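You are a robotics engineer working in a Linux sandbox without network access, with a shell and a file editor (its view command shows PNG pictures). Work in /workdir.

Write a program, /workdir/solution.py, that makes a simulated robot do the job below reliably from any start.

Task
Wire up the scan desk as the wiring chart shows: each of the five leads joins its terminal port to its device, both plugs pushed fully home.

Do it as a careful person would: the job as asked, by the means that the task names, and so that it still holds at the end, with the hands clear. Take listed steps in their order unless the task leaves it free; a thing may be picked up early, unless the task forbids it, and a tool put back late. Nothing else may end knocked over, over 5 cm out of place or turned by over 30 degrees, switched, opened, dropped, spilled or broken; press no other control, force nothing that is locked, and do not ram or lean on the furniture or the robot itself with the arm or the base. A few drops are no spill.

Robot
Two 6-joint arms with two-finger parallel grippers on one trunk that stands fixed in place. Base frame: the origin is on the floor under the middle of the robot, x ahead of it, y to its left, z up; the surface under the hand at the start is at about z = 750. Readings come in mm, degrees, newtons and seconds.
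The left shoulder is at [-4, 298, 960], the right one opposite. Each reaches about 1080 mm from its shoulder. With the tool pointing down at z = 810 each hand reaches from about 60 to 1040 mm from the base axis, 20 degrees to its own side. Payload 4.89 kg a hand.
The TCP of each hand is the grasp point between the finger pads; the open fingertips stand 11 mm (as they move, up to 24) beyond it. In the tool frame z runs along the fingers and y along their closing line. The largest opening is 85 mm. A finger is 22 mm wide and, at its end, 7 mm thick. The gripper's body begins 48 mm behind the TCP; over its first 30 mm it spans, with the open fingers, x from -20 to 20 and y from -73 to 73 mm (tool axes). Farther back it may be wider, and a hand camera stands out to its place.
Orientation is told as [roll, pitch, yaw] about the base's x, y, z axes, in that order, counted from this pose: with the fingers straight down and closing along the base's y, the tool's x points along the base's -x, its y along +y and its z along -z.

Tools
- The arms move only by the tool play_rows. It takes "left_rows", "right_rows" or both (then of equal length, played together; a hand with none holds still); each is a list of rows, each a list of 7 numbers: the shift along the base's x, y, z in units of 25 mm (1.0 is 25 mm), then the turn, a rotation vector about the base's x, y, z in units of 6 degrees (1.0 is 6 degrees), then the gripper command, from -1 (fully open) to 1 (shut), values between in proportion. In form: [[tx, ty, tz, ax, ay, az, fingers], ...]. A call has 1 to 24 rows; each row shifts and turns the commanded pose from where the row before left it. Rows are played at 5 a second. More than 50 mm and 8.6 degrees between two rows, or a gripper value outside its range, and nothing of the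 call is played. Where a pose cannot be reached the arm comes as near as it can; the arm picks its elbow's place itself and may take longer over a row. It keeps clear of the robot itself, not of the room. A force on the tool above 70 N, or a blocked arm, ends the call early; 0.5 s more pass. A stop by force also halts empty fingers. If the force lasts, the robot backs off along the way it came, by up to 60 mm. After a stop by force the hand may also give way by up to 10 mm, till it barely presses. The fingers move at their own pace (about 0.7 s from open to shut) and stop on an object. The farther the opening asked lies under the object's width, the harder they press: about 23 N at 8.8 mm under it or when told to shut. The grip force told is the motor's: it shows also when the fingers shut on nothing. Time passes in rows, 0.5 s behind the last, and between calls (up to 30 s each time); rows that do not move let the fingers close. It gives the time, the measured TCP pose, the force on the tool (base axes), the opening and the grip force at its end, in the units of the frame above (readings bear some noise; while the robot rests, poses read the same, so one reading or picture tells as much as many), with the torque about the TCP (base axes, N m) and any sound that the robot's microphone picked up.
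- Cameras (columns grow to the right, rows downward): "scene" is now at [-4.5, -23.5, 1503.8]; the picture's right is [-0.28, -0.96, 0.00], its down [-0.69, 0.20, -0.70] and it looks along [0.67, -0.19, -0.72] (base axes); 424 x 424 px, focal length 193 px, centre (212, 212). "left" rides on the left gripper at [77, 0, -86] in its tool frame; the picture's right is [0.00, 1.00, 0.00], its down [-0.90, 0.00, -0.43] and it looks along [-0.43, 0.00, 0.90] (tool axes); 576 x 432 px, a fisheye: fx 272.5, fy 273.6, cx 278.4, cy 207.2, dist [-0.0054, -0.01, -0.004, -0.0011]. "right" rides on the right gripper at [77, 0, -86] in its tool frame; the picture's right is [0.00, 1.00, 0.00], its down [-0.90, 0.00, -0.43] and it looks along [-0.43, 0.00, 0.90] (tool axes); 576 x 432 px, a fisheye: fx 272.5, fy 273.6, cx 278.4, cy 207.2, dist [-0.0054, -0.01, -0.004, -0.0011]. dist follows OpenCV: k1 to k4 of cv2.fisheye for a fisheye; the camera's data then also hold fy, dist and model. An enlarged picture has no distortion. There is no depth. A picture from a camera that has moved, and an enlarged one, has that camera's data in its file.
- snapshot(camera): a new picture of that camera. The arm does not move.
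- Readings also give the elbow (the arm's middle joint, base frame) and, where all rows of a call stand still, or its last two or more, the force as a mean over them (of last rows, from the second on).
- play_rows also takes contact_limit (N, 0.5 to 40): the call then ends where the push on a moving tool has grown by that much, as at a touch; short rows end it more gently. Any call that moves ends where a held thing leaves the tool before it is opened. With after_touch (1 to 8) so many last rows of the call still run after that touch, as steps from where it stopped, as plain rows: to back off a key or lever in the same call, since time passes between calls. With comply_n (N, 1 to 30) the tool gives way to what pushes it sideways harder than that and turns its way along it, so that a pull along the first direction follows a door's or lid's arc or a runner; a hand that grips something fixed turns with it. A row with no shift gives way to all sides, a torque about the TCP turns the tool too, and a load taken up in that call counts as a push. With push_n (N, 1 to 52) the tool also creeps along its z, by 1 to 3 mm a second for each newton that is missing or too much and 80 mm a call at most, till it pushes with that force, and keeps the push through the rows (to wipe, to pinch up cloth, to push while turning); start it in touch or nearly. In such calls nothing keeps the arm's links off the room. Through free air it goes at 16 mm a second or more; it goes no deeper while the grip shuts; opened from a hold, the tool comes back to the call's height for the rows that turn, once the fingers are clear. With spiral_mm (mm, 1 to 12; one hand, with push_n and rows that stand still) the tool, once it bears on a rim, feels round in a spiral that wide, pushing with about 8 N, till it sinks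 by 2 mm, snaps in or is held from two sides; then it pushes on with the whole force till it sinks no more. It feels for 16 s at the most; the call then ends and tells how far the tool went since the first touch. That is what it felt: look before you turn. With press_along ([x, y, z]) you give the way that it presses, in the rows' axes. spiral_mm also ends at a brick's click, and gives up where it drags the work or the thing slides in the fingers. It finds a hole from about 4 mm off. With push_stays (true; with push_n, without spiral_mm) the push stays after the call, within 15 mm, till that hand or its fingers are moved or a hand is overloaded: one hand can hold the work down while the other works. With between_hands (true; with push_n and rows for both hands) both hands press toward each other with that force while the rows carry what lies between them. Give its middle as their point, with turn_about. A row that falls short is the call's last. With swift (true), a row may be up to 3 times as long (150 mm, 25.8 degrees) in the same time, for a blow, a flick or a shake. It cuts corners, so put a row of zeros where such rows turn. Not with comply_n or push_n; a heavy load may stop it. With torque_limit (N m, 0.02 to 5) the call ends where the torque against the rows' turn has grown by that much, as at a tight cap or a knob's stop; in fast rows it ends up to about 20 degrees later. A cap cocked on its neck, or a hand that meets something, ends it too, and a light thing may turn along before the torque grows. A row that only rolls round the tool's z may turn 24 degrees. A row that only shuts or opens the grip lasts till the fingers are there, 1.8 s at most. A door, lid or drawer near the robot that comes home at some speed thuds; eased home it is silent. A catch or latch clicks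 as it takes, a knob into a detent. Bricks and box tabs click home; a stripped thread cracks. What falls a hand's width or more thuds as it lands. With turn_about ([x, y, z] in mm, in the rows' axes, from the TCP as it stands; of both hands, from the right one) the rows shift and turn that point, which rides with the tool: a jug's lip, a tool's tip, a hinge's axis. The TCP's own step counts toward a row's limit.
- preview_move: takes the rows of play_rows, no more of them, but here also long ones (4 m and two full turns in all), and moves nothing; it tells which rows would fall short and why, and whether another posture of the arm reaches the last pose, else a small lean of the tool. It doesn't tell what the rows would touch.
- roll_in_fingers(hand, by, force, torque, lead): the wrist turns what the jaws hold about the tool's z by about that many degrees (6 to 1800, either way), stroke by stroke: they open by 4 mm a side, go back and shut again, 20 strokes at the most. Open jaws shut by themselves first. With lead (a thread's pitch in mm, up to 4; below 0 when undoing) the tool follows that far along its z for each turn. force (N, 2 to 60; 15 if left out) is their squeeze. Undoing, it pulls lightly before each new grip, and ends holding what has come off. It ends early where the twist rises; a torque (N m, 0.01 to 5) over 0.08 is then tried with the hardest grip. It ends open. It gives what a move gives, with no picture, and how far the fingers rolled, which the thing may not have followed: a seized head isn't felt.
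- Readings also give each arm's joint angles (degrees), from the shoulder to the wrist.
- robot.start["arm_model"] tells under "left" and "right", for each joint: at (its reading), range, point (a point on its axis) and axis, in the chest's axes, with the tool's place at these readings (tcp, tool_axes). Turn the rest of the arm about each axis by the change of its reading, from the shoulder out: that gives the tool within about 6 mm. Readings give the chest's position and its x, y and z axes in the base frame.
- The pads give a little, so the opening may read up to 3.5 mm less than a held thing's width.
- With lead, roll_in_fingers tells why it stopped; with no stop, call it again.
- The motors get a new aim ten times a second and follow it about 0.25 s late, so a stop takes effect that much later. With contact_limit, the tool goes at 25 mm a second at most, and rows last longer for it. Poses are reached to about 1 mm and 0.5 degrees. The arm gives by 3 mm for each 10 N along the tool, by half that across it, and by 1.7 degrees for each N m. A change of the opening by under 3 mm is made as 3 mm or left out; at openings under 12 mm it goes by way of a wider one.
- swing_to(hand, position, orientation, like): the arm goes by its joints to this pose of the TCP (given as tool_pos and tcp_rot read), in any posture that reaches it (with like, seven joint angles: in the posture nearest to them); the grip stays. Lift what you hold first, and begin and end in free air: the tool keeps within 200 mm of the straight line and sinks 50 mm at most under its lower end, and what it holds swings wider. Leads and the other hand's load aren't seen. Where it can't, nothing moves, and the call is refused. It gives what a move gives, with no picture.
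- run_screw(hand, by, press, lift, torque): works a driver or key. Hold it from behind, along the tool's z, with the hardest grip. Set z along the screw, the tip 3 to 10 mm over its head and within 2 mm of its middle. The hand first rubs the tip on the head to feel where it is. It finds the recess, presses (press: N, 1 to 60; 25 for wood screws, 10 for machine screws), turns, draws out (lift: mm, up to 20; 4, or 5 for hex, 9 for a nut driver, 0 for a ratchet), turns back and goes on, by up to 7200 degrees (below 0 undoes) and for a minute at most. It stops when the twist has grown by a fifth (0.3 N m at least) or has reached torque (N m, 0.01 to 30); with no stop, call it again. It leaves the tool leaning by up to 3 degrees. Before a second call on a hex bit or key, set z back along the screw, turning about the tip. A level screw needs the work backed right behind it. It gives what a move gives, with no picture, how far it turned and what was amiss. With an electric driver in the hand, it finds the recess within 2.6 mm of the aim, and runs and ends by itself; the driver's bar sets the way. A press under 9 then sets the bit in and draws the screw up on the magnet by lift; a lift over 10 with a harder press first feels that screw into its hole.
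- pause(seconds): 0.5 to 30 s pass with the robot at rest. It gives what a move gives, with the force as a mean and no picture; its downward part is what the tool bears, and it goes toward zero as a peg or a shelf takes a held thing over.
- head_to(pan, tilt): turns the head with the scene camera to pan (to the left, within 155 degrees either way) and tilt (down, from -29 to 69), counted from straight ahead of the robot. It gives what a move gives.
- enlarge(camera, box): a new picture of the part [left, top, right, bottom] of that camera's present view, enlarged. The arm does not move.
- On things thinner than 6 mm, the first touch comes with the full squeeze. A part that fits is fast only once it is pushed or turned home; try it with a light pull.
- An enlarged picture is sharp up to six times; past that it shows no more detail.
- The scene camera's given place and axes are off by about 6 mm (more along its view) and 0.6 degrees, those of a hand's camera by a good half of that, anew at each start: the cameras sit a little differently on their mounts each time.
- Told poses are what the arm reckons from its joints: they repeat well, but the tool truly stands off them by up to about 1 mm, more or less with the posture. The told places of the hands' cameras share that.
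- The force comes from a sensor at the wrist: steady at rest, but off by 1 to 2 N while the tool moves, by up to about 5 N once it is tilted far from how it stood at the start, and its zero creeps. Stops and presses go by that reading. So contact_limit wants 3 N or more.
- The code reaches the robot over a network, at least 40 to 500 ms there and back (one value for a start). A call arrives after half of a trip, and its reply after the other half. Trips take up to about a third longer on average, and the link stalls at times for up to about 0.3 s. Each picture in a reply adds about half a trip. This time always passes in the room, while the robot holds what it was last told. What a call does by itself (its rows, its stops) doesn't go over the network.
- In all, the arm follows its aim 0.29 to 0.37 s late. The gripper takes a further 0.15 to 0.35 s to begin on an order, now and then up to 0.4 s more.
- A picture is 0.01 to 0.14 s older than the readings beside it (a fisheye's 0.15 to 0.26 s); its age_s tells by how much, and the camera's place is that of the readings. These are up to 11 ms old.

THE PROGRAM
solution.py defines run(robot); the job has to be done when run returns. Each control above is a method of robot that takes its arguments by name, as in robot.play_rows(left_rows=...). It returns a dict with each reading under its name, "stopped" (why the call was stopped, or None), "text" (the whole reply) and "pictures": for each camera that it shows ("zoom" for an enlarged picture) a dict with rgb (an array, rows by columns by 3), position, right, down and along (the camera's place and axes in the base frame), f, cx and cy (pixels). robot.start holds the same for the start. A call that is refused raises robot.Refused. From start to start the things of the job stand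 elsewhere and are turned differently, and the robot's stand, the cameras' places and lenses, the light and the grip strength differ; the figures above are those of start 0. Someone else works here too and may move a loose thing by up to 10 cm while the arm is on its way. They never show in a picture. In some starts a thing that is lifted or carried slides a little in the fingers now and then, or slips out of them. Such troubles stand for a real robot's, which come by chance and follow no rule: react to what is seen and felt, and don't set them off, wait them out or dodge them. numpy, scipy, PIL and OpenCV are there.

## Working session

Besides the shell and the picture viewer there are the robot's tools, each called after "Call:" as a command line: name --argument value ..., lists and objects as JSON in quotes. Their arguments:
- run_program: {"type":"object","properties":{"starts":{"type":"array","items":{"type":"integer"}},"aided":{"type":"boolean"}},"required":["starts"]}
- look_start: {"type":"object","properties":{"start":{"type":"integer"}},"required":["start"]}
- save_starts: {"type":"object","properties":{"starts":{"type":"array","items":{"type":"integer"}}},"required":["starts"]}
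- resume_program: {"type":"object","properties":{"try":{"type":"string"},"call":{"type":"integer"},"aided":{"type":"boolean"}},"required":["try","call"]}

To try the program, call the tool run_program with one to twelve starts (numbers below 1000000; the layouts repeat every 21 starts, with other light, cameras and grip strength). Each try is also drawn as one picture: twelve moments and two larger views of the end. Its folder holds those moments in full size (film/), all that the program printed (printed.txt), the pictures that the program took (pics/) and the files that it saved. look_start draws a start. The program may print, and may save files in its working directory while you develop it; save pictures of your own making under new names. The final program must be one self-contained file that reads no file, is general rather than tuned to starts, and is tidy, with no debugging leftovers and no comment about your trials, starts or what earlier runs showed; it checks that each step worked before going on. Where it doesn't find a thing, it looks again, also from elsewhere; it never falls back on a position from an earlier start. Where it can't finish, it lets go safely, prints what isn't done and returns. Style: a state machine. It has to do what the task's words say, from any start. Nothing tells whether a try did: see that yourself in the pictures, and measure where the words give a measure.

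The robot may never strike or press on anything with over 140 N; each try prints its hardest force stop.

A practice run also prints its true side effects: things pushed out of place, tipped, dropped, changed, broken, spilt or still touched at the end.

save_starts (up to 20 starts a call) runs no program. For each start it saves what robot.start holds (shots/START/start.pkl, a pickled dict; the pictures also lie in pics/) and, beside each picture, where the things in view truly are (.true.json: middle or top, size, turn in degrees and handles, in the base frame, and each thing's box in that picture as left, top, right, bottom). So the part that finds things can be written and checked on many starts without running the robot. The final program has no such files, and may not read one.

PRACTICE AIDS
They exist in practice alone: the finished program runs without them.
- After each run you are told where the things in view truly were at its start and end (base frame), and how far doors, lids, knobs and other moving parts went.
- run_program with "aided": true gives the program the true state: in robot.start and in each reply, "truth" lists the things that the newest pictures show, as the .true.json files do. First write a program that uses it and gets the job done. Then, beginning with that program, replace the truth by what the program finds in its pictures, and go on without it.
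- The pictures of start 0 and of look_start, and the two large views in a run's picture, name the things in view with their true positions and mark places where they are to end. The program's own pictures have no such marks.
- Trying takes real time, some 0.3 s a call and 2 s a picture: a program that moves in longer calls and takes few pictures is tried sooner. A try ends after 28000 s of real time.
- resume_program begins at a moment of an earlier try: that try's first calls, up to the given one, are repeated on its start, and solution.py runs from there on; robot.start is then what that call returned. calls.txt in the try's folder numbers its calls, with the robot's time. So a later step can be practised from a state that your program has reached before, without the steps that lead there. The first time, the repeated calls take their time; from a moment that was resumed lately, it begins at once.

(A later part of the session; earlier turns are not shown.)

```bash
cd /workdir && cat src/40_plugs.py src/50_arm.py
```

```text
# ---------------------------------------------------------------- plugs and cables

@dataclass
class Plug:
    """A plug's pose. place is the middle of its body's front; the axes point ahead, left and up."""
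    kind: Kind
    place: np.ndarray
    axes: np.ndarray

    @staticmethod
    def lying(kind, place, heading, roll=0.0):
        rise = kind.body[1 if roll else 2] / 2
        return Plug(kind, np.array([place[0], place[1], DESK_Z + rise]), turn(roll, 0, heading))

    def at(self, local):
        return self.place + np.asarray(local, float) @ self.axes.T

    def moved(self, change):
        """The plug shifted along and turned about its own axes, about its body's middle."""
        middle = np.array([-self.kind.body[0] / 2, 0.0, 0.0])
        axes = self.axes @ Rotation.from_rotvec(change[3:], degrees=True).as_matrix()
        return Plug(self.kind, self.at(middle + change[:3]) - axes @ middle, axes)

    def seen_from(self, position, axes):
        return Plug(self.kind, axes.T @ (self.place - position), axes.T @ self.axes)

    def carried_to(self, position, axes):
        return Plug(self.kind, position + axes @ self.place, axes @ self.axes)

    @property
    def heading(self):
        return heading_of(self.axes[:, 0])

    @property
    def middle(self):
        return self.at([-self.kind.body[0] / 2, 0, 0])

    @property
    def nose(self):
        return self.at([self.kind.tip[0], 0, 0])

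    @property
    def tail(self):
        return self.at([-self.kind.body[0] - BOOT, 0, 0])

    @property
    def on_its_side(self):
        return not self.kind.round and abs(self.axes[2, 1]) > 0.7


@dataclass(eq=False)
class Lead:
    row: int                                        # of the chart
    colour: tuple
    other_colours: list
    kind: Kind
    sockets: list                                   # the left one first
    loose: list = field(default_factory=list)       # its plugs that were last seen lying about

    @property
    def colours(self):
        return [self.colour, *self.other_colours]

    @property
    def empty_sockets(self):
        return [socket for socket in self.sockets if not socket.filled]

    def pairs(self):
        """Which loose plug goes to which socket, as (socket, plug), such that the ends don't cross."""
        if len(self.loose) == len(self.empty_sockets):
            return list(zip(self.empty_sockets, sorted(self.loose, key=lambda plug: -plug.tail[1])))
        return [(min(self.empty_sockets, key=lambda socket: np.linalg.norm(socket.place - plug.place)), plug)
                for plug in self.loose]


def rod(start, end, start_width, end_width):
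    angles = np.linspace(0, 2 * np.pi, 24, endpoint=False)
    return np.array([[x, width / 2 * np.cos(a), width / 2 * np.sin(a)]
                     for x, width in ((start, start_width), (end, end_width)) for a in angles])


def body_corners(kind, inset=0.0):
    """Points whose hull is a plug's body, in the plug's axes."""
    length, width, height = np.array(kind.body) - 2 * inset
    if kind.round:
        return rod(-inset, -inset - length, width, width)
    return np.array([[x, y, z] for x in (-inset, -inset - length)
                     for y in (-width / 2, width / 2) for z in (-height / 2, height / 2)])


def plug_pattern(view, plug, reach):
    """How a plug would look on a map of the desk at 1 mm to a cell: weights for its inside and its rim."""
    def drawn(local):
        flat = view.on_plane(view.project(plug.at(local)), plug.middle, Z) - plug.middle
        image = np.zeros((2 * reach + 1, 2 * reach + 1), np.uint8)
        cv2.fillConvexPoly(image, cv2.convexHull(np.round((flat[:, :2] + reach) * 16).astype(np.int32)), 1, shift=4)
        return image

    rear = -plug.kind.body[0]
    body, boot = drawn(body_corners(plug.kind, 0.8)), drawn(rod(rear, rear - BOOT - 3, 6, 2))
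    cable = drawn(rod(rear, rear - BOOT - 12, 7, 14))
    near, far = (cv2.dilate(body, cv2.getStructuringElement(cv2.MORPH_ELLIPSE, (n, n))) for n in (3, 11))
    rim, boot = far & ~near & ~cable & 1, boot & ~body & 1
    return (0.85 * body / body.sum() + 0.15 * boot / max(boot.sum(), 1) - rim / rim.sum()).astype(np.float32)


def find_plugs(view, lead, middle, size):
    """The lead's plugs that lie on a piece of the desk, as (score, plug), the surest first."""
    middle = np.array([middle[0], middle[1], DESK_Z + lead.kind.body[2] / 2])
    points = grid(middle, X, Y, size, 1.0)
    own = view.sample(points, view.coloured([lead.colour]))
    covered = view.sample(points, view.coloured(lead.other_colours))
    image = np.maximum(own, 0.5 * covered)
    headings = np.arange(-180, 180, 8)
    scores = []
    for heading in headings:
        plug = Plug.lying(lead.kind, middle + turn(0, 0, heading) @ [lead.kind.body[0] / 2, 0, 0], heading)
        scores.append(cv2.filter2D(image, -1, plug_pattern(view, plug, 44), borderType=cv2.BORDER_CONSTANT))
    best, choice = np.max(scores, axis=0), np.argmax(scores, axis=0)
    found = []
    for _ in range(3):
        _, score, _, (u, v) = cv2.minMaxLoc(best)
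        heading = headings[choice[v, u]]
        plug = Plug.lying(lead.kind, points[v, u] + turn(0, 0, heading) @ [lead.kind.body[0] / 2, 0, 0], heading)
        if score > 0.5 and view.shows(np.array([plug.nose, plug.tail])).all():
            found.append((score, plug))
        for along in (-12, 0, 12):
            cv2.circle(best, tuple(int(c) for c in (u, v) + along * plug.axes[:2, 0]), 11, 0.0, -1)
    return found


def outline_edges(view, plug, own, other, reach):
    """Points of the body's outline, their outward directions in the picture, and where its edge is seen."""
    rounding = 1.5
    corners = body_corners(plug.kind, rounding)
    pixels = view.project(plug.at(corners))
    hull = cv2.convexHull(pixels.astype(np.float32), returnPoints=False).ravel()
    scale = view.scale(plug.middle)
    points, normals = [], []
    for a, b in zip(hull, np.roll(hull, -1)):
        side = pixels[b] - pixels[a]
        length = np.linalg.norm(side)
        count = int(length * scale / 0.8 + 0.6)
        for share in (np.arange(count) + 0.5) / max(count, 1):
            points.append(corners[a] + share * (corners[b] - corners[a]))
            normals.append(np.array([side[1], -side[0]]) / length)
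    points, normals = np.array(points), np.array(normals)
    steps = np.arange(-reach, reach + 0.05, 0.1)
    scales = ((plug.at(points) - view.position) @ view.axes[2] / view.focal[0])[:, None]
    lines = (view.project(plug.at(points))[:, None] + normals[:, None] * ((steps + rounding) / scales)[..., None])
    lines = lines.astype(np.float32)
    inside, covered = (cv2.remap(image, lines[..., 0], lines[..., 1], cv2.INTER_LINEAR) for image in (own, other))
    crossing = (inside[:, :-1] >= 0.5) & (inside[:, 1:] < 0.5)
    nearest = np.argmin(np.where(crossing, np.abs(steps[:-1]), np.inf), axis=1)
    rows = np.arange(len(points))
    before, after = inside[rows, nearest], inside[rows, nearest + 1]
    offset = steps[nearest] + 0.1 * (before - 0.5) / np.maximum(before - after, 1e-6)
    edges = view.project(plug.at(points)) + normals * offset[:, None] / scales
    open_view = (covered.max(axis=1) < 0.5) & view.shows(plug.at(points), 4)
    seen = crossing.any(axis=1) & open_view
    share = np.sum(seen & (np.abs(offset) < 0.6)) / max(open_view.sum(), 0.5 * len(points))
    return points[seen], normals[seen] * scales[seen], edges[seen], share


def fit_plug(views, lead, guess, spread, reaches=(5.0, 3.0, 1.5, 1.0)):
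    """The pose near a guess whose outline fits the views, and the share of the outline that does.

    spread tells how far off the guess may be, along and about the plug's own axes.
    """
    masks = [(view.coloured([lead.colour]), view.coloured(lead.other_colours)) for view in views]
    change = np.zeros(6)
    for reach in reaches:
        edges = [outline_edges(view, guess.moved(change), *mask, reach) for view, mask in zip(views, masks)]

        def residuals(values):
            plug = guess.moved(values)
            misses = np.concatenate([np.sum((view.project(plug.at(points)) - seen) * normals, axis=1)
                                     for view, (points, normals, seen, _) in zip(views, edges)]) / (reach / 5)
            return np.concatenate([0.5 * np.sign(misses) * np.sqrt(np.log1p(misses ** 2)), values / spread])

        change = least_squares(residuals, change, x_scale=np.minimum(spread, 2), max_nfev=12).x
    plug = guess.moved(change)
    return plug, float(np.mean([outline_edges(view, plug, *mask, 1.0)[3] for view, mask in zip(views, masks)]))


def fit_lying_plug(views, lead, rough):
    """Fit a plug that lies on the desk, flat or on its side."""
    spread = np.array([8.0, 8.0, 1.5, 0.1 if lead.kind.round else 3.0, 4.0, 15.0])
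    fits = [fit_plug(views, lead, Plug.lying(lead.kind, rough.place, rough.heading, roll), spread)
            for roll in ((0,) if lead.kind.round else (0, 90))]
    return max(fits, key=lambda fit: fit[1] - 0.04 * fit[0].on_its_side)


def trace_cable(view, lead, plug, length):
    """Points along a plug's cable, 4 mm apart, from its boot on."""
    mask = view.coloured([lead.colour])
    point, heading = np.array([*plug.tail[:2], DESK_Z + CABLE / 2]), plug.heading + 180
    path = [point]
    while len(path) * 4 < length:
        turns = np.arange(-30.0, 31.0, 3.0)
        ahead = np.stack([np.cos(np.radians(heading + turns)), np.sin(np.radians(heading + turns)), 0 * turns], -1)
        fan = point + ahead[:, None] * np.arange(2.0, 15.0)[None, :, None]
        cover = view.sample(fan, mask).mean(axis=1)
        if cover.max() < 0.3:
            break
        best = np.argmax(np.convolve(cover, np.ones(5) / 5, "same") - np.abs(turns) / 600)
        point, heading = point + 4 * ahead[best], heading + turns[best]
        path.append(point)


# ---------------------------------------------------------------- where the fingers can go

@dataclass
class Hold:
    """A pose of the hand around something of a given width, with the opening to get there."""
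    position: np.ndarray
    axes: np.ndarray
    width: float
    opening: float
    floor: float = 0.0          # what is lower than this over the desk is passed over

    def finger_points(self):
        """Points that fill the room which the fingers need, with a margin, to come down and to shut."""
        points = [[x, side * y, FINGER_TIP - up]
                  for up in (-1, 1, 3, 5, 8, 11, 14, 18, 22, 26, 30, 35, 40, 45, 50)
                  for y in np.arange(self.width / 2 + 2, self.opening / 2 + (9.1 if up < 6 else 15.1), 1.5)
                  for x in np.arange(-12.5, 13, 2.5) for side in (-1, 1)]
        points = self.position + np.array(points) @ self.axes.T
        return points[points[:, 2] > DESK_Z + max(self.floor, 1.0)]

    def crowding(self, views, lead):
        return occupied(views, self.finger_points(), lead.colours).sum()


def occupied(views, points, colours):
    """Which points have one of the colours in all the views."""
    return np.all([view.sample(points[None], view.coloured(colours))[0] > 0.5 for view in views], axis=0)


def cover_of(views, lead, plug):
    """Where along a plug, from the front of its body, another lead lies on it."""
    along = np.arange(-plug.kind.body[0] - BOOT, plug.kind.tip[0], 1.0)
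    top = plug.kind.body[1 if plug.on_its_side else 2] / 2
    tops = np.where((along < 0) & (along > -plug.kind.body[0]), top, 2.5)
    return along[np.any([occupied(views, plug.at(along[:, None] * X) + (tops + rise)[:, None] * Z, lead.other_colours)
                         for rise in (0.0, 2.0, 4.0)], axis=0)]


def working_holds(plug):
    """Holds from which a plug can be pushed home: leaning back, with the fingers behind the body's front."""
    axes = tool_axes(0, -TILT, plug.heading)
    position = plug.place - HOLD_BEHIND * (turn(0, 0, plug.heading) @ X)
    position[2] = plug.middle[2] - plug.kind.body[2] / 2 + HOLD_RISE
    return [Hold(position, axes, plug.kind.body[1], plug.kind.body[1] + slack) for slack in (12.0, 6.0)]


def moving_holds(plug, cable):
    """Holds that are only good for shifting a plug, the firmest first, as (hold, how far along the plug)."""
    def upright(point, heading, rise, width, floor=0.0):
        yaw = wrap(heading) if abs(wrap(heading)) <= 90 else wrap(heading + 180)
        position = np.array([point[0], point[1], DESK_Z + rise + FINGER_TIP])
        return Hold(position, tool_axes(0, 0, yaw), width, max(width + 7, 14.0), floor)

    length, width = plug.kind.body[0], plug.kind.body[2 if plug.on_its_side else 1]
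    raised = max(plug.middle[2] - DESK_Z - plug.kind.body[1 if plug.on_its_side else 2] / 2, 0.0)
    spots = sorted(np.arange(-length - 4, 5.0, 3.0), key=lambda along: abs(along + length / 2))
    holds = [(upright(plug.at(along * X), plug.heading, rise, width, floor), along)
             for rise, floor in ((1.0 + raised, 0.0), (CABLE + 0.3, 8.5)) for along in spots]
    for index in range(1, len(cable) - 3):
        behind, ahead = cable[index + 3], cable[max(index - 3, 0)]
        holds.append((upright((behind + ahead + 2 * cable[index]) / 4, heading_of(ahead - behind), 0.0, CABLE + 2),
                      -length - BOOT - 4.0 * index))
    return holds


# ---------------------------------------------------------------- the arms

def enlarge(robot, camera, whole, points):
    """An enlarged picture around some points; whole is the camera's present full view."""
    pixels = whole.project(points).reshape(-1, 2)
    side = int(np.clip(np.ptp(pixels, axis=0).max(), whole.size.min() / 6, whole.size.min()))
    corner = np.clip((pixels.min(0) + pixels.max(0) - side) / 2, 0, whole.size - side).astype(int)
    box = [int(value) for value in (*corner, *(corner + side))]
    reply = robot.enlarge(camera=camera, box=box)
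    Arm.robot_last = reply  # DBG
    return reply["pictures"]["zoom"]


class Arm:
    """One arm with its gripper and camera. It keeps track of the pose that it was last told."""

    FULLY_OPEN = 85.0
    # The corners of the fingers, the knuckles, the gripper's body and the camera, in the tool's axes.
    CORNERS = np.array([[x, side * y, z] for side in (-1, 1) for x, y, z in (
        (11, 22, 24), (-11, 22, 24), (20, 52, -40), (-20, 52, -40), (-53, 25, -78), (-53, 25, -122),
        (88, 22, -78), (101, 22, -106))], float)

    def __init__(self, robot, side):
        self.robot, self.side, self.reading = robot, side, robot.start
        self.base = np.array([60.0, 420.0 if side == "left" else -420.0, 960.0])
        self.aim, self.aim_axes = self.position, self.axes
        self.opening = self.FULLY_OPEN
        self.mount = np.zeros(6)
        self.desk_colour = None
        self.heard = ""
        self.whole = View(robot.start["pictures"][side])
        self.lens = self.axes.T @ (self.whole.position - self.position)
        self.lens_axes = self.whole.axes @ self.axes

    @property
    def position(self):
        return np.array(self.reading[self.side + "_tool_pos"], float)

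    @property
    def axes(self):
        return tool_axes(*self.reading[self.side + "_tcp_rot"])

    @property
    def force(self):
        return np.array(self.reading[self.side + "_wrist_force"], float)

    @property
    def width(self):
        return float(self.reading[self.side + "_width"])

    def reaches(self, position, axes):
        """Whether the wrist, 242 mm behind the TCP, is within the span of the arm's two long links."""
        x, y, z = position - 242 * axes[:, 2] - self.base
        return np.hypot(np.sqrt(max(x * x + y * y - 134 ** 2, 0)) - 100, z) < 797

    def play(self, steps, **options):
        """Play steps of (shift, rotation vector). Returns why they were stopped, or None."""
        fingers = 1 - 2 * self.opening / self.FULLY_OPEN
        for first in range(0, len(steps), 24):
            batch = steps[first:first + 24]
            rows = [[*map(float, shift / 25), *map(float, twist / 6), float(fingers)] for shift, twist in batch]
            self.reading = self.robot.play_rows(**{self.side + "_rows": rows}, **options)
            self.heard += "".join(line for line in self.reading["text"].splitlines() if line.startswith("heard"))
            for shift, twist in batch:
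                self.aim = self.aim + shift
                self.aim_axes = Rotation.from_rotvec(twist, degrees=True).as_matrix() @ self.aim_axes
            dbg_play(self, len(batch), options)  # DBG
            if self.reading["stopped"]:
                self.aim, self.aim_axes = self.position, self.axes
                return self.reading["stopped"]
        return None

    def steps_to(self, poses, pace):
        steps, position, axes = [], self.aim, self.aim_axes
        for next_position, next_axes in poses:
            shift = next_position - position
            twist = Rotation.from_matrix(next_axes @ axes.T).as_rotvec(degrees=True)
            count = int(np.ceil(max(np.linalg.norm(shift) / pace, np.linalg.norm(twist) / 8) - 1e-3))
            steps += [(shift / count, twist / count) for _ in range(count)]
            position, axes = next_position, next_axes
        return steps

    def move(self, *poses, pace=45.0, rest=0):
        """Go through poses in free air, then stand still for some rows."""
        stopped = self.play(self.steps_to(poses, pace) + [(np.zeros(3), np.zeros(3))] * rest)
        if stopped:
            raise Trouble(f"the {self.side} arm was stopped: {stopped}")
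        if np.linalg.norm(self.position - self.aim) > 12:
            self.aim, self.aim_axes = self.position, self.axes
            raise Trouble(f"the {self.side} arm fell short of its aim")

    def shift(self, offset, pace=45.0, rest=0):
        self.move((self.aim + offset, self.aim_axes), pace=pace, rest=rest)

    def feel(self, offset, limit, pace=3.0):
        """Go slowly until something pushes back. True if it did."""
        return bool(self.play(self.steps_to([(self.aim + offset, self.aim_axes)], pace), contact_limit=limit))

    def relax(self):
        """Stop pressing: aim at where the hand is."""
        self.play([(self.position - self.aim, np.zeros(3)), (np.zeros(3), np.zeros(3))])

    def grip(self, opening):
        self.opening = opening
        self.play([(np.zeros(3), np.zeros(3))] * 2)

    def viewpoint(self, target, axes, distance, lean):
        """The pose from which the camera sees a target, lean degrees from the tool's z toward the fingers."""
        sight = axes @ [-np.sin(np.radians(lean)), 0.0, np.cos(np.radians(lean))]
        return target - distance * sight - axes @ self.lens, axes

    def look(self, points):
        """An enlarged picture that shows these points."""
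        self.whole.position = self.position + self.axes @ (self.lens + self.mount[:3])
        self.whole.axes = self.lens_axes @ self.axes.T
        view = View(enlarge(self.robot, self.side, self.whole, points), self.axes).mounted(self.mount)
        view.desk_colour = self.desk_colour
        dbg_view(view)  # DBG
        return view
```

```bash
cd /workdir && cat src/60_job.py
```

```text
# ---------------------------------------------------------------- the job

class Job:
    """The state machine. Each state is a method that returns the next state, or None at the end."""

    HEAD_POSES = ((-8, 35), (-22, 33), (8, 37))                     # (pan, tilt), one after the other
    STRIPS = (140.0, -200.0, -540.0)                                # the desk is surveyed in strips along y
    MEASURING_TURNS = ((45, 0), (22, 35), (22, -35), (8, 0))        # the tool's (tilt, yaw)
    WORK_OPENING = 30.0
    STANDOFF = 15.0
    MOST_FAILURES = 7                                               # for one socket
    MOST_SHIFTS = 4                                                 # of one plug, in a row
    MOST_LOOKS = 4                                                  # at the sockets and the chart, or at the result

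    def __init__(self, robot):
        self.robot = robot
        self.arms = (Arm(robot, "left"), Arm(robot, "right"))
        self.scene = self.desk_colour = self.chart = None
        self.sockets, self.leads = [], []
        self.inward = X                                             # into the sockets
        self.looks = self.overviews = self.checks = self.shifts = 0
        # What is being worked on:
        self.arm = self.lead = self.socket = self.plug = None
        self.views = []
        self.held = None                                            # the plug in the tool's axes
        self.hole = None

    def run(self):
        state = self.survey
        while state:
            dbg("==", state.__name__, self.socket and self.sockets.index(self.socket))  # DBG
            try:
                state = state()
            except (Trouble, self.robot.Refused) as trouble:
                print(f"{state.__name__}: {trouble}")
                dbg("!!", trouble)  # DBG
                state = None if state == self.finish else self.finish if state == self.recover else self.recover

    # -- the room

    def depth(self, points):
        """How far points lie behind the devices' fronts; negative before them."""
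        return (points - self.sockets[0].place) @ self.inward

    def possible(self, arm, position, axes):
        """Whether an arm reaches a pose, with its hand clear of the devices and the desk."""
        corners = position + Arm.CORNERS @ axes.T
        depth, rise = self.depth(corners), corners[:, 2] - DESK_Z
        return arm.reaches(position, axes) and np.all(
            (rise > -1) & ((depth < -3) | ((depth < 45) & (rise > DEVICE_RISE))))

    def seated(self, socket, gap=None):
        """The pose of a plug in a socket, or with its nose a gap before it."""
        back = 0.0 if gap is None else socket.kind.tip[0] + gap
        return Plug(socket.kind, socket.place - back * self.inward, turn(0, 0, heading_of(self.inward)))

    def arms_for(self, plug):
        """The arms that can hold a plug in this pose, the one at work first."""
        hold = working_holds(plug)[0]
        return sorted((arm for arm in self.arms if arm.reaches(hold.position + 10 * self.inward, hold.axes)),
                      key=lambda arm: arm is not self.arm)

    # -- moving and looking

    def travel(self, arm, position, axes, rest=0):
        """Take an empty hand somewhere, over the plugs and cables."""
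        height = DESK_Z + 100
        poses = [(arm.aim + max(height - arm.aim[2], 0) * Z, arm.aim_axes),
                 (position + max(height - position[2], 0) * Z, axes), (position, axes)]
        arm.move(*poses, rest=rest)

    def park(self, arm):
        home = np.array([450.0, 480.0 if arm.side == "left" else -750.0, 1100.0])
        if np.linalg.norm(arm.aim - home) > 15:
            self.travel(arm, home, tool_axes())

    def put_to_work(self, arm):
        for other in self.arms:
            if other is not arm:
                self.park(other)
        self.arm, arm.opening = arm, self.WORK_OPENING

    def look_down(self, target, heading, roll, distance, half):
        """Look at a piece of the desk from beside and behind a heading, as steeply as there is room for."""
        yaw = np.clip(heading if abs(heading) <= 90 else wrap(heading + 180), -45, 45)
        for tilt in (15, 25, 35, 45):
            for share in (1.0, 0.5, 0.0):
                pose = self.arm.viewpoint(target, tool_axes(roll, -tilt, yaw * share), distance, 5)
                if self.possible(self.arm, *pose):
                    self.travel(self.arm, *pose, rest=2)
                    return self.arm.look(grid(target, pose[1][:, 0], pose[1][:, 1], (2 * half, 2 * half), half))
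        raise Trouble("the hand can't get to a place to look from")

    def turn_head(self, attempt):
        pan, tilt = self.HEAD_POSES[attempt % len(self.HEAD_POSES)]
        self.robot.head_to(pan=pan, tilt=tilt)
        self.scene = View(self.robot.snapshot(camera="scene")["pictures"]["scene"])

    def scene_view(self, points):
        view = View(enlarge(self.robot, "scene", self.scene, points))
        view.desk_colour = self.desk_colour
        dbg_view(view)  # DBG
        return view

    def desk_views(self):
        for arm in self.arms:
            self.park(arm)
        return [self.scene_view(grid(np.array([780.0, y, DESK_Z + 20]), X, Y, (400, 400), 200))
                for y in self.STRIPS]

    def loose_plugs(self, view, lead, middle, size):
        """What find_plugs finds, without the devices and the plugs that are in their sockets."""
        taken = [view.on_plane(view.project(self.seated(socket).middle), (DESK_Z + 5) * Z, Z)
                 for socket in lead.sockets if socket.filled]
        return [(score, plug) for score, plug in find_plugs(view, lead, middle, size)
                if self.depth(plug.middle) < 5 and all(np.linalg.norm(plug.middle - place) > 25 for place in taken)]

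    # -- states: getting to know the desk

    def survey(self):
        """Find the row of sockets and the chart with the head's camera."""
        self.turn_head(self.looks)
        self.looks += 1
        views = self.desk_views()
        self.sockets = socket_row(views)
        if len(self.sockets) < 2 * LEAD_COUNT:
            raise Trouble(f"only {len(self.sockets)} sockets are seen")
        middle = np.mean([socket.place for socket in self.sockets], axis=0)
        self.desk_colour = views[1].median_colour(grid(middle - [160, 0, SOCKET_RISE], X, Y, (200, 300), 5))
        for y in (0.0, -400.0, 400.0):
            wide = self.scene_view(grid(np.array([middle[0] + 200, y, DESK_Z + 250]), Y, Z, (800, 400), 200))
            bars = chart_bars(wide)
            if bars:
                left, right = (np.mean([bar[side] for bar in bars], axis=0) for side in (0, 1))
                frame = np.array([left - 0.95 * (right - left), right + 0.95 * (right - left)])
                close = self.scene_view(wide.position + 1000 * wide.rays(frame))
                bars = chart_bars(close)
                if bars:
                    self.chart = [(bar[2], [chart_label(close, bars, row, side) for side in (0, 1)])
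                                  for row, bar in enumerate(bars)]
                    return self.measure
        raise Trouble("the wiring chart is not seen")

    def measure(self):
        """See the sockets from several sides with both hands, which also shows how their cameras sit."""
        places = np.array([socket.place for socket in self.sockets])
        shots = []
        for index, arm in enumerate(self.arms):
            self.put_to_work(arm)
            own = [place for place in places if arm.reaches(place - 20 * X, tool_axes(0, -TILT, 0))]
            targets = np.linspace(own[0], own[-1], max(len(own), 5))
            for count, target in enumerate(targets if arm.side == "left" else targets[::-1]):
                poses = (arm.viewpoint(target, tool_axes(0, -tilt, yaw), 260, 22 - 0.3 * tilt)
                         for tilt, yaw in np.roll(self.MEASURING_TURNS, -count, axis=0))
                pose = next((pose for pose in poses if arm.reaches(*pose)), None)
                if pose:
                    self.travel(arm, *pose, rest=2)
                    view = arm.look(grid(target, pose[1][:, 1], Z, (260, 20), 10))
                    shots.append((index, view, first_sightings(view, self.sockets)))
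            arm.desk_colour = np.median([view.median_colour(grid(view.on_plane(view.size / 2, places[0], Z) - [
                70, 0, SOCKET_RISE], X, Y, (80, 200), 5)) for owner, view, _ in shots if owner == index], axis=0)
        places, mounts, _ = adjust(shots, places, np.zeros((2, 6)))

        inward = np.cross(places[0] - places[-1], Z) / np.linalg.norm(places[0] - places[-1])
        votes = [[] for _ in places]
        for owner, view, sightings in shots:
            view.mounted(mounts[owner])
            sightings.clear()
            for index, place in enumerate(places):
                score, seen, kind = match_socket(view, place, inward, KINDS, 3.0)
                if score > 0.85 and view.shows(place, 14 / view.scale(place)):
                    sightings.append((index, view.project(seen)))
                    whole = view.shows(grid(place + LABEL_RISE * Z, Y, Z, (76, 16), 4)).all()
                    votes[index].append((kind, whole - view.rays(view.project(place)) @ -inward, view))
        if not all(votes):
            raise Trouble("the hands' cameras did not see every socket")
        places, mounts, errors = adjust(shots, places, mounts)
        dbg("mounts", mounts[0], mounts[1], "errors", np.sort(errors)[-3:], "x", places[:, 0], "y", places[:, 1], "z", places[:, 2])  # DBG
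        if np.percentile(errors, 80) > 1.0:
            raise Trouble("the views of the sockets don't agree")

        self.inward = np.cross(places[0] - places[-1], Z) / np.linalg.norm(places[0] - places[-1])
        for arm, mount in zip(self.arms, mounts):
            arm.mount = mount
        for socket, place, seen in zip(self.sockets, places, votes):
            kinds = [kind for kind, _, _ in seen]
            socket.place, socket.kind = place, max(KINDS, key=kinds.count)
            socket.label = socket_label(max(seen, key=lambda vote: vote[1])[2], place, self.inward)
        return self.read_chart

    def read_chart(self):
        """Match the chart's words to the sockets' labels; that tells which lead joins which two."""
        words = [word for _, pair in self.chart for word in pair]
        scores = np.array([[likeness(word, socket.label) for socket in self.sockets] for word in words])
        rows, columns = linear_sum_assignment(scores, maximize=True)
        dbg("chart", columns, scores[rows, columns] * 100, [c for c, _ in self.chart])  # DBG
        colours = [colour for colour, _ in self.chart]
        leads = []
        for row, colour in enumerate(colours):
            sockets = [self.sockets[index] for index in sorted(columns[2 * row:2 * row + 2])]
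            if sockets[0].kind is not sockets[1].kind or scores[rows, columns][2 * row:2 * row + 2].min() < 0.5:
                raise Trouble(f"row {row + 1} of the chart doesn't match the sockets")
            leads.append(Lead(row + 1, colour, colours[:row] + colours[row + 1:], sockets[0].kind, sockets))
        # Short spans go first, so that the long ones come to lie around them.
        self.leads = sorted(leads, key=lambda lead: np.linalg.norm(lead.sockets[0].place - lead.sockets[1].place))
        return self.overview

    def overview(self):
        """Find all loose plugs with the head's camera."""
        if self.overviews:
            self.turn_head(self.overviews)
        self.overviews += 1
        views = self.desk_views()
        for lead in self.leads:
            found = [item for view, y in zip(views, self.STRIPS)
                     for item in self.loose_plugs(view, lead, np.array([760.0, y]), (400, 480))]
            lead.loose = []
            for score, plug in sorted(found, key=lambda item: -item[0]):
                dbg("  ", lead.row, score, dbg_plug(plug))  # DBG
                if len(lead.loose) < len(lead.empty_sockets) and all(
                        np.linalg.norm(plug.middle - other.middle) > 15 for other in lead.loose):
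                    lead.loose.append(plug)
            if not lead.loose:
                for socket in lead.empty_sockets:
                    socket.failures += 1
        return self.choose
```

```bash
cd /workdir && cat src/70_work.py; cat dev/dbg.py dev/build.py dev/ins.py dev/load.py dev/tile.py
```

```text
    # -- states: taking up a plug

    def choose(self):
        """Pick the next plug and socket: lead by lead, the end that is nearer to its socket first."""
        def failures(lead):
            return min(socket.failures for socket in lead.empty_sockets)

        waiting = [lead for lead in self.leads if lead.empty_sockets and failures(lead) < self.MOST_FAILURES]
        if not waiting:
            return self.check
        self.lead = min(waiting, key=lambda lead: failures(lead) // 2)
        pairs = [pair for pair in self.lead.pairs() if pair[0].failures < self.MOST_FAILURES]
        if not pairs:
            for socket in self.lead.empty_sockets:
                socket.failures += bool(self.lead.loose)
            return self.overview
        self.socket, self.plug = min(pairs, key=lambda pair: (pair[0].failures // 2,
                                                              np.linalg.norm(pair[0].place - pair[1].place)))
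        self.shifts = 0
        return self.inspect

    def inspect(self):
        """Look at the plug from two sides, and decide whether it can be taken as it lies."""
        lead, able = self.lead, self.arms_for(self.seated(self.socket))
        near = self.arms_for(Plug.lying(lead.kind, self.plug.place, 0.0))
        if not able or not near:
            raise Trouble("the plug or its socket is out of reach")
        self.put_to_work(next((arm for arm in near if arm in able), near[0]))
        inner = 1 if self.arm.side == "left" else -1

        wide = self.look_down(self.plug.middle - 15 * self.inward, self.plug.heading, 14 * inner, 310, 130)
        found = [plug for _, plug in self.loose_plugs(wide, lead, self.plug.middle, (320, 320))]
        unseen = [plug for plug in lead.loose if not wide.shows(plug.middle, 60)]
        lead.loose = (found + [plug for plug in unseen if all(
            np.linalg.norm(plug.middle - other.middle) > 40 for other in found)])[:len(lead.empty_sockets)]
        dbg("   wide", wide.number, [dbg_plug(p) for p in found])  # DBG
        rough = next((plug for socket, plug in lead.pairs() if socket is self.socket), None)
        if rough is None:
            raise Trouble("the plug is not where it was seen")

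        close = self.look_down(rough.tail, rough.heading, -18 * inner, 200, 68)
        self.views = [wide, close]
        self.plug, share = fit_lying_plug(self.views, lead, rough)
        lead.loose = [plug for plug in lead.loose if plug is not rough]
        dbg("   fit", close.number, dbg_plug(self.plug), share); dbg_truth(self.arm, lead, self.plug)  # DBG
        if share < 0.45:
            raise Trouble("what was taken for the plug doesn't have its shape")
        lead.loose.append(self.plug)
        ready = self.arm in able and not self.plug.on_its_side and self.free_hold()
        return self.take if ready else self.shift_plug

    def free_hold(self):
        """A working hold on the plug for which there is room, or None."""
        cover = cover_of(self.views, self.lead, self.plug)
        dbg("   cover", cover, [h.crowding(self.views, self.lead) for h in working_holds(self.plug)], [self.possible(self.arm, h.position, h.axes) for h in working_holds(self.plug)])  # DBG
        if abs(self.plug.heading) > 70 or np.any(cover > -self.plug.kind.body[0]):
            return None
        return next((hold for hold in working_holds(self.plug) if hold.crowding(self.views, self.lead) <= 2
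                     and self.possible(self.arm, hold.position, hold.axes)), None)

    def hover(self, hold):
        """Stop over a hold and look once more. Returns how far the plug is off, or None if it has been moved."""
        self.arm.opening = hold.opening
        self.travel(self.arm, hold.position + 40 * Z, hold.axes, rest=2)
        view = self.arm.look(self.plug.at(body_corners(self.plug.kind, -14.0)))
        plug, share = fit_plug([view], self.lead, self.plug, np.array([2, 2, 0.3, 0.5, 1, 3]), (3.0, 1.5, 1.0))
        dbg("   hover", view.number, dbg_plug(plug), share)  # DBG
        return plug if share > 0.4 and np.linalg.norm(plug.middle - self.plug.middle) < 3 else None

    def close_on(self, hold, to_desk=False):
        """Come down to a hold, feeling for things in the way, and shut the fingers."""
        arm = self.arm
        arm.move((hold.position + 30 * Z, hold.axes))
        touched = arm.feel(-24 * Z, 6.0, pace=5.0) or arm.feel(-(9 if to_desk else 6) * Z, 3.5, pace=1.5)
        if touched:
            if arm.position[2] - hold.position[2] > 2.0:
                raise Trouble("the fingers met something on their way down")
            arm.shift(0.6 * Z)
        elif to_desk:
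            arm.shift(2 * Z)
        arm.grip(0.0)

    def take(self):
        """Grip the plug for plugging in."""
        arm, opening = self.arm, self.free_hold().opening
        plug = self.hover(next(hold for hold in working_holds(self.plug) if hold.opening == opening))
        if plug is None:
            raise Trouble("the plug is no longer where it was")
        hold = next(hold for hold in working_holds(plug) if hold.opening == opening)
        self.close_on(hold)
        if abs(arm.width - hold.width) > 1.3:
            raise Trouble(f"the fingers hold something {arm.width:.1f} mm wide, not the plug")
        # The pads have centred the plug and squared it up.
        pitch = -np.degrees(np.arcsin(plug.axes[2, 0]))
        self.held = Plug(plug.kind, plug.place, turn(0, pitch, heading_of(-arm.axes[:, 0]))).seen_from(
            arm.position, arm.axes)
        self.held.place[1] = 0.0
        self.lead.loose = [other for other in self.lead.loose if other is not self.plug]
        return self.carry

    def free_spot(self, along, covered_ahead):
        """A pose near the plug where it would lie well, with room around it."""
        plug, wide = self.plug, self.views[0]
        points = grid(np.array([*plug.middle[:2], DESK_Z + CABLE / 2]), X, Y, (400, 400), 1.0)
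        own = wide.sample(points, wide.coloured([self.lead.colour])) > 0.5
        own &= np.linalg.norm(points - plug.tail, axis=-1) > 75
        taken = own | (wide.sample(points, wide.coloured(self.lead.other_colours)) > 0.5) | ~wide.shows(points)
        room = cv2.distanceTransform((~taken).astype(np.uint8), cv2.DIST_L2, 3)
        able = self.arms_for(self.seated(self.socket))
        anchors = [socket.place for socket in self.lead.sockets if socket.filled]
        ends = [socket.place[1] for socket in (self.sockets[-1], self.sockets[0])]
        on_cable = along < -plug.kind.body[0] - BOOT
        best, spot = -np.inf, None
        for heading in {np.clip(goal, plug.heading - 80, plug.heading + 80) for goal in (-25.0, 0.0, 25.0)}:
            for shift in grid(np.zeros(3), X, Y, (240, 240), 10.0).reshape(-1, 3):
                goal = Plug.lying(plug.kind, plug.place + shift, heading)
                line = goal.at(np.linspace(-plug.kind.body[0] - 6, 4, 6)[:, None] * X)
                cells = np.round(line - points[0, 0]).astype(int)
                back = -shift @ plug.axes[:, 0]
                if not (-270 < self.depth(goal.tail) and self.depth(goal.nose) < -35
                        and ends[0] - 40 < goal.middle[1] < ends[1] + 60
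                        and all(np.linalg.norm(goal.tail - anchor) < 340 for anchor in anchors)):
                    continue
                merit = (min(room[cells[:, 1], cells[:, 0]].min(), 34.0) - 0.04 * np.linalg.norm(shift)
                         - 0.05 * abs(wrap(heading - plug.heading))
                         - 0.4 * max(45 - back, 0) * covered_ahead - 0.3 * max(-back, 0) * on_cable)
                if merit > best:
                    arms = self.arms_for(goal)
                    merit -= 50 * (self.arm not in arms) + 20 * all(arm not in able for arm in arms)
                    merit -= 0.1 * abs(goal.place[1] - self.socket.place[1]) * (self.arm not in able)
                    if merit > best or spot is None:
                        best, spot = merit, goal
        dbg("   spot", best, spot and dbg_plug(spot))  # DBG
        if spot is None:
            raise Trouble("there is no free spot for the plug")
        return spot

    def shift_plug(self):
        """Lay a plug that is hemmed in, or lies badly, down again where it can be taken."""
        arm, plug = self.arm, self.plug
        self.shifts += 1
        if self.shifts > self.MOST_SHIFTS:
            raise Trouble("the plug can't be laid free")
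        cover = cover_of(self.views, self.lead, plug)
        holds = [(hold, along) for hold, along in moving_holds(plug, trace_cable(self.views[0], self.lead, plug, 90))
                 if self.possible(arm, hold.position + Z, hold.axes)]
        if not holds:
            raise Trouble("the hand can't get to the plug")
        crowding = [hold.crowding(self.views, self.lead) + 5 * np.sum(np.abs(cover - along) < 12)
                    for hold, along in holds]
        free = [index for index in np.argsort(np.maximum(crowding, 2), kind="stable")
                if crowding[index] <= max(min(crowding), 2) + 10 * self.socket.failures]
        hold, along = holds[free[(3 * self.socket.failures) % len(free)]]
        dbg("   holds", crowding, "take", along, hold.position, hold.floor)  # DBG
        on_cable = along < -plug.kind.body[0] - BOOT
        spot = self.free_spot(along, bool(np.any(cover > along)))

        if self.hover(hold) is None:
            raise Trouble("the plug is no longer where it was")
        self.close_on(hold, to_desk=on_cable)
        if not 1.0 < arm.width < hold.width + 5:
            raise Trouble(f"the fingers shut to {arm.width:.1f} mm, not on the lead")

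        ahead = spot.axes[:, 0]
        yaw = heading_of(-hold.axes[:, 0])
        held_heading = yaw if abs(wrap(yaw - plug.heading)) < 90 else yaw + 180
        axes = turn(0, 0, spot.heading - held_heading) @ hold.axes
        if plug.on_its_side and not on_cable:
            roll = 50.0 if arm.side == "right" else -50.0
            axes = Rotation.from_rotvec(roll * ahead * np.sign(ahead[0]), degrees=True).as_matrix() @ axes
        pinch = spot.place + along * ahead
        pinch[2] = arm.aim[2] - FINGER_TIP + 5
        end = pinch - (FINGER_TIP - 5) * axes[:, 2]
        start = arm.aim - 30 * plug.axes[:, 0] * bool(np.any(cover > along))
        arm.move((start + 4 * Z, hold.axes), (start + 18 * Z, hold.axes),
                 (end + 18 * Z + 20 * on_cable * ahead, axes), pace=14.0)
        arm.feel(end + 0.5 * Z - arm.aim, 4.0, pace=4.0)
        arm.grip(hold.opening + 3)
        arm.shift(-40 * axes[:, 2], pace=15.0)
        self.lead.loose = [spot if other is plug else other for other in self.lead.loose]
        self.plug = spot
        return self.inspect

    # -- states: plugging in

    def tool_for(self, plug):
        """The pose of the hand that puts the held plug in this pose."""
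        axes = plug.axes @ self.held.axes.T
        return plug.place - axes @ self.held.place, axes

    def carry(self):
        """Take the plug up, over the other leads and down before its socket."""
        arm = self.arm
        height = self.socket.place[2] + 22
        here = self.held.carried_to(arm.aim, arm.aim_axes)
        up = (height - here.place[2]) * Z - max(self.depth(here.nose) + 45, 0) * self.inward
        there = self.seated(self.socket, 45.0)
        there.place[2] = height
        arm.move((arm.aim + 15 * Z, arm.aim_axes), (arm.aim + up, arm.aim_axes), self.tool_for(there),
                 self.tool_for(self.seated(self.socket, self.STANDOFF)), pace=20.0, rest=2)
        return self.aim

    def see_held(self, spread):
        """Look at the plug in the fingers and at the socket. Returns the view and the plug's pose."""
        arm = self.arm
        guess = self.held.carried_to(arm.position, arm.axes)
        if abs(arm.width - guess.kind.body[1]) > 1.5:
            raise Trouble("the plug is no longer well between the fingers")
        view = arm.look(np.vstack([guess.at(body_corners(guess.kind, -12.0)), self.socket.place + 10 * Z]))
        plug, share = fit_plug([view], self.lead, guess, spread)
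        dbg("   held", view.number, "guess", dbg_plug(guess), "fit", dbg_plug(plug), share); dbg_truth(arm, self.lead, plug)  # DBG
        if share < 0.5:
            raise Trouble("the plug is not seen well between the fingers")
        return view, plug

    def aim(self):
        """Measure the plug and the hole in one picture."""
        arm, socket = self.arm, self.socket
        view, plug = self.see_held(np.array([4.0, 1.0, 4.0, 0.1, 8.0, 1.0]))
        score, self.hole, _ = match_socket(view, socket.place, self.inward, [socket.kind], 2.5,
                                           np.array(socket.kind.hole) + 4)
        dbg("   hole", score, self.hole - socket.place)  # DBG
        if score < 0.7:
            self.hole = socket.place
        seen = plug.seen_from(arm.position, arm.axes)
        if np.linalg.norm(seen.middle - self.held.middle) > 2.5:
            self.held = seen
        else:
            tight, share = fit_plug([view], self.lead, self.held.carried_to(arm.position, arm.axes),
                                    np.array([1.0, 1.0, 0.1, 0.1, 0.3, 1.0]), (2.0, 1.0))
            dbg("   tight", dbg_plug(tight), share)  # DBG
            self.held = tight.seen_from(arm.position, arm.axes)
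        return self.insert

    def insert(self):
        """Feel the plug's nose into the hole; where it meets the plate instead, try a little higher or lower."""
        arm, tip = self.arm, self.socket.kind.tip[0]
        for rise in (0.0, 1.0, -1.0, 2.0, -2.0, 3.0, -3.0):
            goal = self.seated(self.socket, 3.0)
            goal.place += self.hole - self.socket.place + rise * Z
            arm.move(self.tool_for(goal), pace=5.0, rest=1)
            dbg("   off", self.held.carried_to(arm.position, arm.axes).nose - self.hole, "rise", rise)  # DBG
            arm.heard = ""
            arm.feel((3 + tip) * self.inward, 6.0, pace=1.0)
            nose = self.held.carried_to(arm.position, arm.axes).nose
            dbg("   nose", nose - self.hole)  # DBG
            if self.depth(nose) > 3.5:
                return self.press
            self.see_held(np.array([4.0, 1.0, 4.0, 0.1, 8.0, 1.0]))  # DBG
            arm.shift(-4 * self.inward, pace=4.0)
        raise Trouble("the plug doesn't go into the hole")

    def press(self):
        """Push until the plug snaps home."""
        arm = self.arm
        for _ in range(14):
            home = "snap" in arm.heard
            arm.play([(0.6 * self.inward, np.zeros(3))] * 2)
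            if home or -arm.force @ self.inward > 32:
                break
        dbg("   pressed nose", self.held.carried_to(arm.position, arm.axes).nose - self.hole)  # DBG
        arm.relax()
        self.see_held(np.array([4.0, 1.0, 4.0, 0.1, 8.0, 1.0]))  # DBG
        if "snap" not in arm.heard:
            raise Trouble("the plug did not snap home")
        self.socket.filled, self.held = True, None
        arm.grip(self.socket.kind.body[1] + 9)
        arm.shift(-45 * arm.aim_axes[:, 2], pace=15.0)
        return self.choose

    # -- states: after trouble, and at the end

    def recover(self):
        """Lay down what the hand holds and get clear, then start over with the plug."""
        arm = self.arm
        if not self.leads:
            return self.survey if self.looks < self.MOST_LOOKS else self.finish
        if self.socket:
            self.socket.failures += 1
        if arm.opening == 0:
            if self.held:
                plug = self.held.carried_to(arm.position, arm.axes)
                if arm.width > 2:
                    arm.shift(-max(self.depth(plug.nose) + 50, 0) * self.inward, pace=6.0)
                    arm.feel((DESK_Z + HOLD_RISE - arm.aim[2]) * Z, 5.0, pace=4.0)
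                    plug = self.held.carried_to(arm.position, arm.axes)
                self.lead.loose.append(Plug.lying(plug.kind, plug.place, plug.heading))
                self.held = None
            arm.grip(max(arm.width + 8, 14.0))
        arm.shift(-40 * arm.aim_axes[:, 2], pace=15.0)
        return self.choose

    def check(self):
        return self.finish

    def finish(self):
        for arm in self.arms:
            self.park(arm)
        if not self.leads:
            print("Not done: the sockets and the chart could not be made out, so nothing is plugged in.")
        for lead in self.leads:
            if lead.empty_sockets:
                print(f"Not done: {len(lead.empty_sockets)} plug(s) of the lead in row {lead.row} of the chart.")
        return None


def run(robot):
    Job(robot).run()
_LOG=None
def dbg(*a):
    global _LOG
    if _LOG is None: _LOG=open('log.txt','w')
    f=lambda v:('['+' '.join('%.1f'%x for x in np.ravel(v))+']' if isinstance(v,np.ndarray) else '%.2f'%v if isinstance(v,(float,np.floating)) else str(v))
    print(*map(f,a),file=_LOG,flush=True)
import pickle
_N=[0]; _VIEWS={}
def dbg_play(arm,n,options):
    r=arm.reading
    ex=[l for l in r['text'].split('\n') if not l.startswith(('time','left_','right_','chest','head','left joints','right joints','stopped'))]
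    dbg('    .',r['time'],arm.side[0],n,'p',arm.position,'e',arm.position-arm.aim,'F',arm.force,'w',arm.width,(r['stopped'] or '')[:110],*ex)
def dbg_view(view):
    _N[0]+=1; view.number=_N[0]
    _VIEWS[_N[0]]={k:v for k,v in view.__dict__.items() if k not in('_hsv','_masks','rgb')}; pickle.dump(_VIEWS,open('views.pkl','wb'))
def dbg_keep(name,*things):
    def plain(x):
        if isinstance(x,View): return {'View':{k:v for k,v in x.__dict__.items() if k not in('_hsv','_masks')}}
        if isinstance(x,Socket): return x.place
        if isinstance(x,(list,tuple)): return [plain(y) for y in x]
        return x
    pickle.dump(plain(things),open(name+'.pkl','wb'))
def dbg_load(f):
    def back(x):
        if isinstance(x,dict) and 'View' in x:
            v=View.__new__(View); v.__dict__.update(x['View']); v._hsv=None; v._masks={}; return v
        if isinstance(x,list): return [back(y) for y in x]
        return x
    return back(pickle.load(open(f,'rb')))
def dbg_plug(p):
    e=Rotation.from_matrix(p.axes).as_euler('xyz',degrees=True)
    return '(%.1f %.1f %.1f | %.1f %.1f %.1f)'%(*p.place,*e)
def dbg_truth(arm,lead,plug):
    t=[x for x in arm.robot_last.get('truth',[]) if x['name'].endswith('plug')] if hasattr(arm,'robot_last') else []
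    c=(plug.nose+plug.tail)/2
    if t:
        x=min(t,key=lambda x:np.linalg.norm(np.array(x['centre'])-c)); dbg('      truth',x['name'],'err',c-x['centre'],'hd',x['yaw']+90,'tilt',x['tilt'],x.get('foot_top_z'))
import glob,sys,re
mode=sys.argv[1] if len(sys.argv)>1 else 'lib'
s=''.join(open(f).read() for f in sorted(glob.glob('/workdir/src/*.py')))
if mode=='final':
    s=''.join(l for l in s.splitlines(True) if not l.rstrip().endswith('# DBG'))
    open('/workdir/solution.py','w').write(s)
else:
    s+='\n'+open('/workdir/dev/dbg.py').read()
    open('/workdir/dev/sol.py','w').write(s)
    if mode!='lib':
        if mode!='dev': s+='\n'+open(mode).read()
        open('/workdir/solution.py','w').write(s)
import sys,re
# ins.py log : compact list of insertion attempts
L=open(sys.argv[1]).read().split('\n'); want=sys.argv[2:]
on=False;k=0
for l in L:
    if l.startswith('== aim'): k+=1; on=(not want or str(k) in want)
    elif l.startswith('==') and not l.startswith(('== insert','== press')): on=False
    if on and not l.startswith('    .'):
        l=re.sub(r'\s+',' ',l).replace(' plug err','')
        print(('\n#%d '%k if l.startswith('== aim') else '\n  ' if l.startswith((' off',' pressed')) else '')+l,end='')
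print()
import json, cv2, numpy as np
def load(f):
    f=f[:-4] if f.endswith('.png') else f
    p=json.load(open(f+'.json'))
    for k in ('position','right','down','along','dist'):
        if k in p: p[k]=np.array(p[k],float)
    p['rgb']=cv2.imread(f+'.png')[:,:,::-1].copy()
    return p
import sys, cv2, numpy as np
# tile.py out cols scale rot files...
out,cols,scale,rot=sys.argv[1],int(sys.argv[2]),float(sys.argv[3]),int(sys.argv[4])
ims=[]
for f in sys.argv[5:]:
    im=cv2.imread(f)
    if rot: im=im[::-1,::-1]
    im=cv2.resize(im,None,fx=scale,fy=scale,interpolation=cv2.INTER_CUBIC if scale>1 else cv2.INTER_AREA).copy()
    cv2.putText(im,f.split('/')[-1][:-4],(3,14),0,0.5,(0,255,255),1)
    ims.append(im)
H=max(i.shape[0] for i in ims); W=max(i.shape[1] for i in ims)
ims=[cv2.copyMakeBorder(i,0,H-i.shape[0],0,W-i.shape[1],0) for i in ims]
while len(ims)%cols: ims.append(np.zeros_like(ims[0]))
cv2.imwrite(out,np.vstack([np.hstack(ims[i:i+cols]) for i in range(0,len(ims),cols)]))
```

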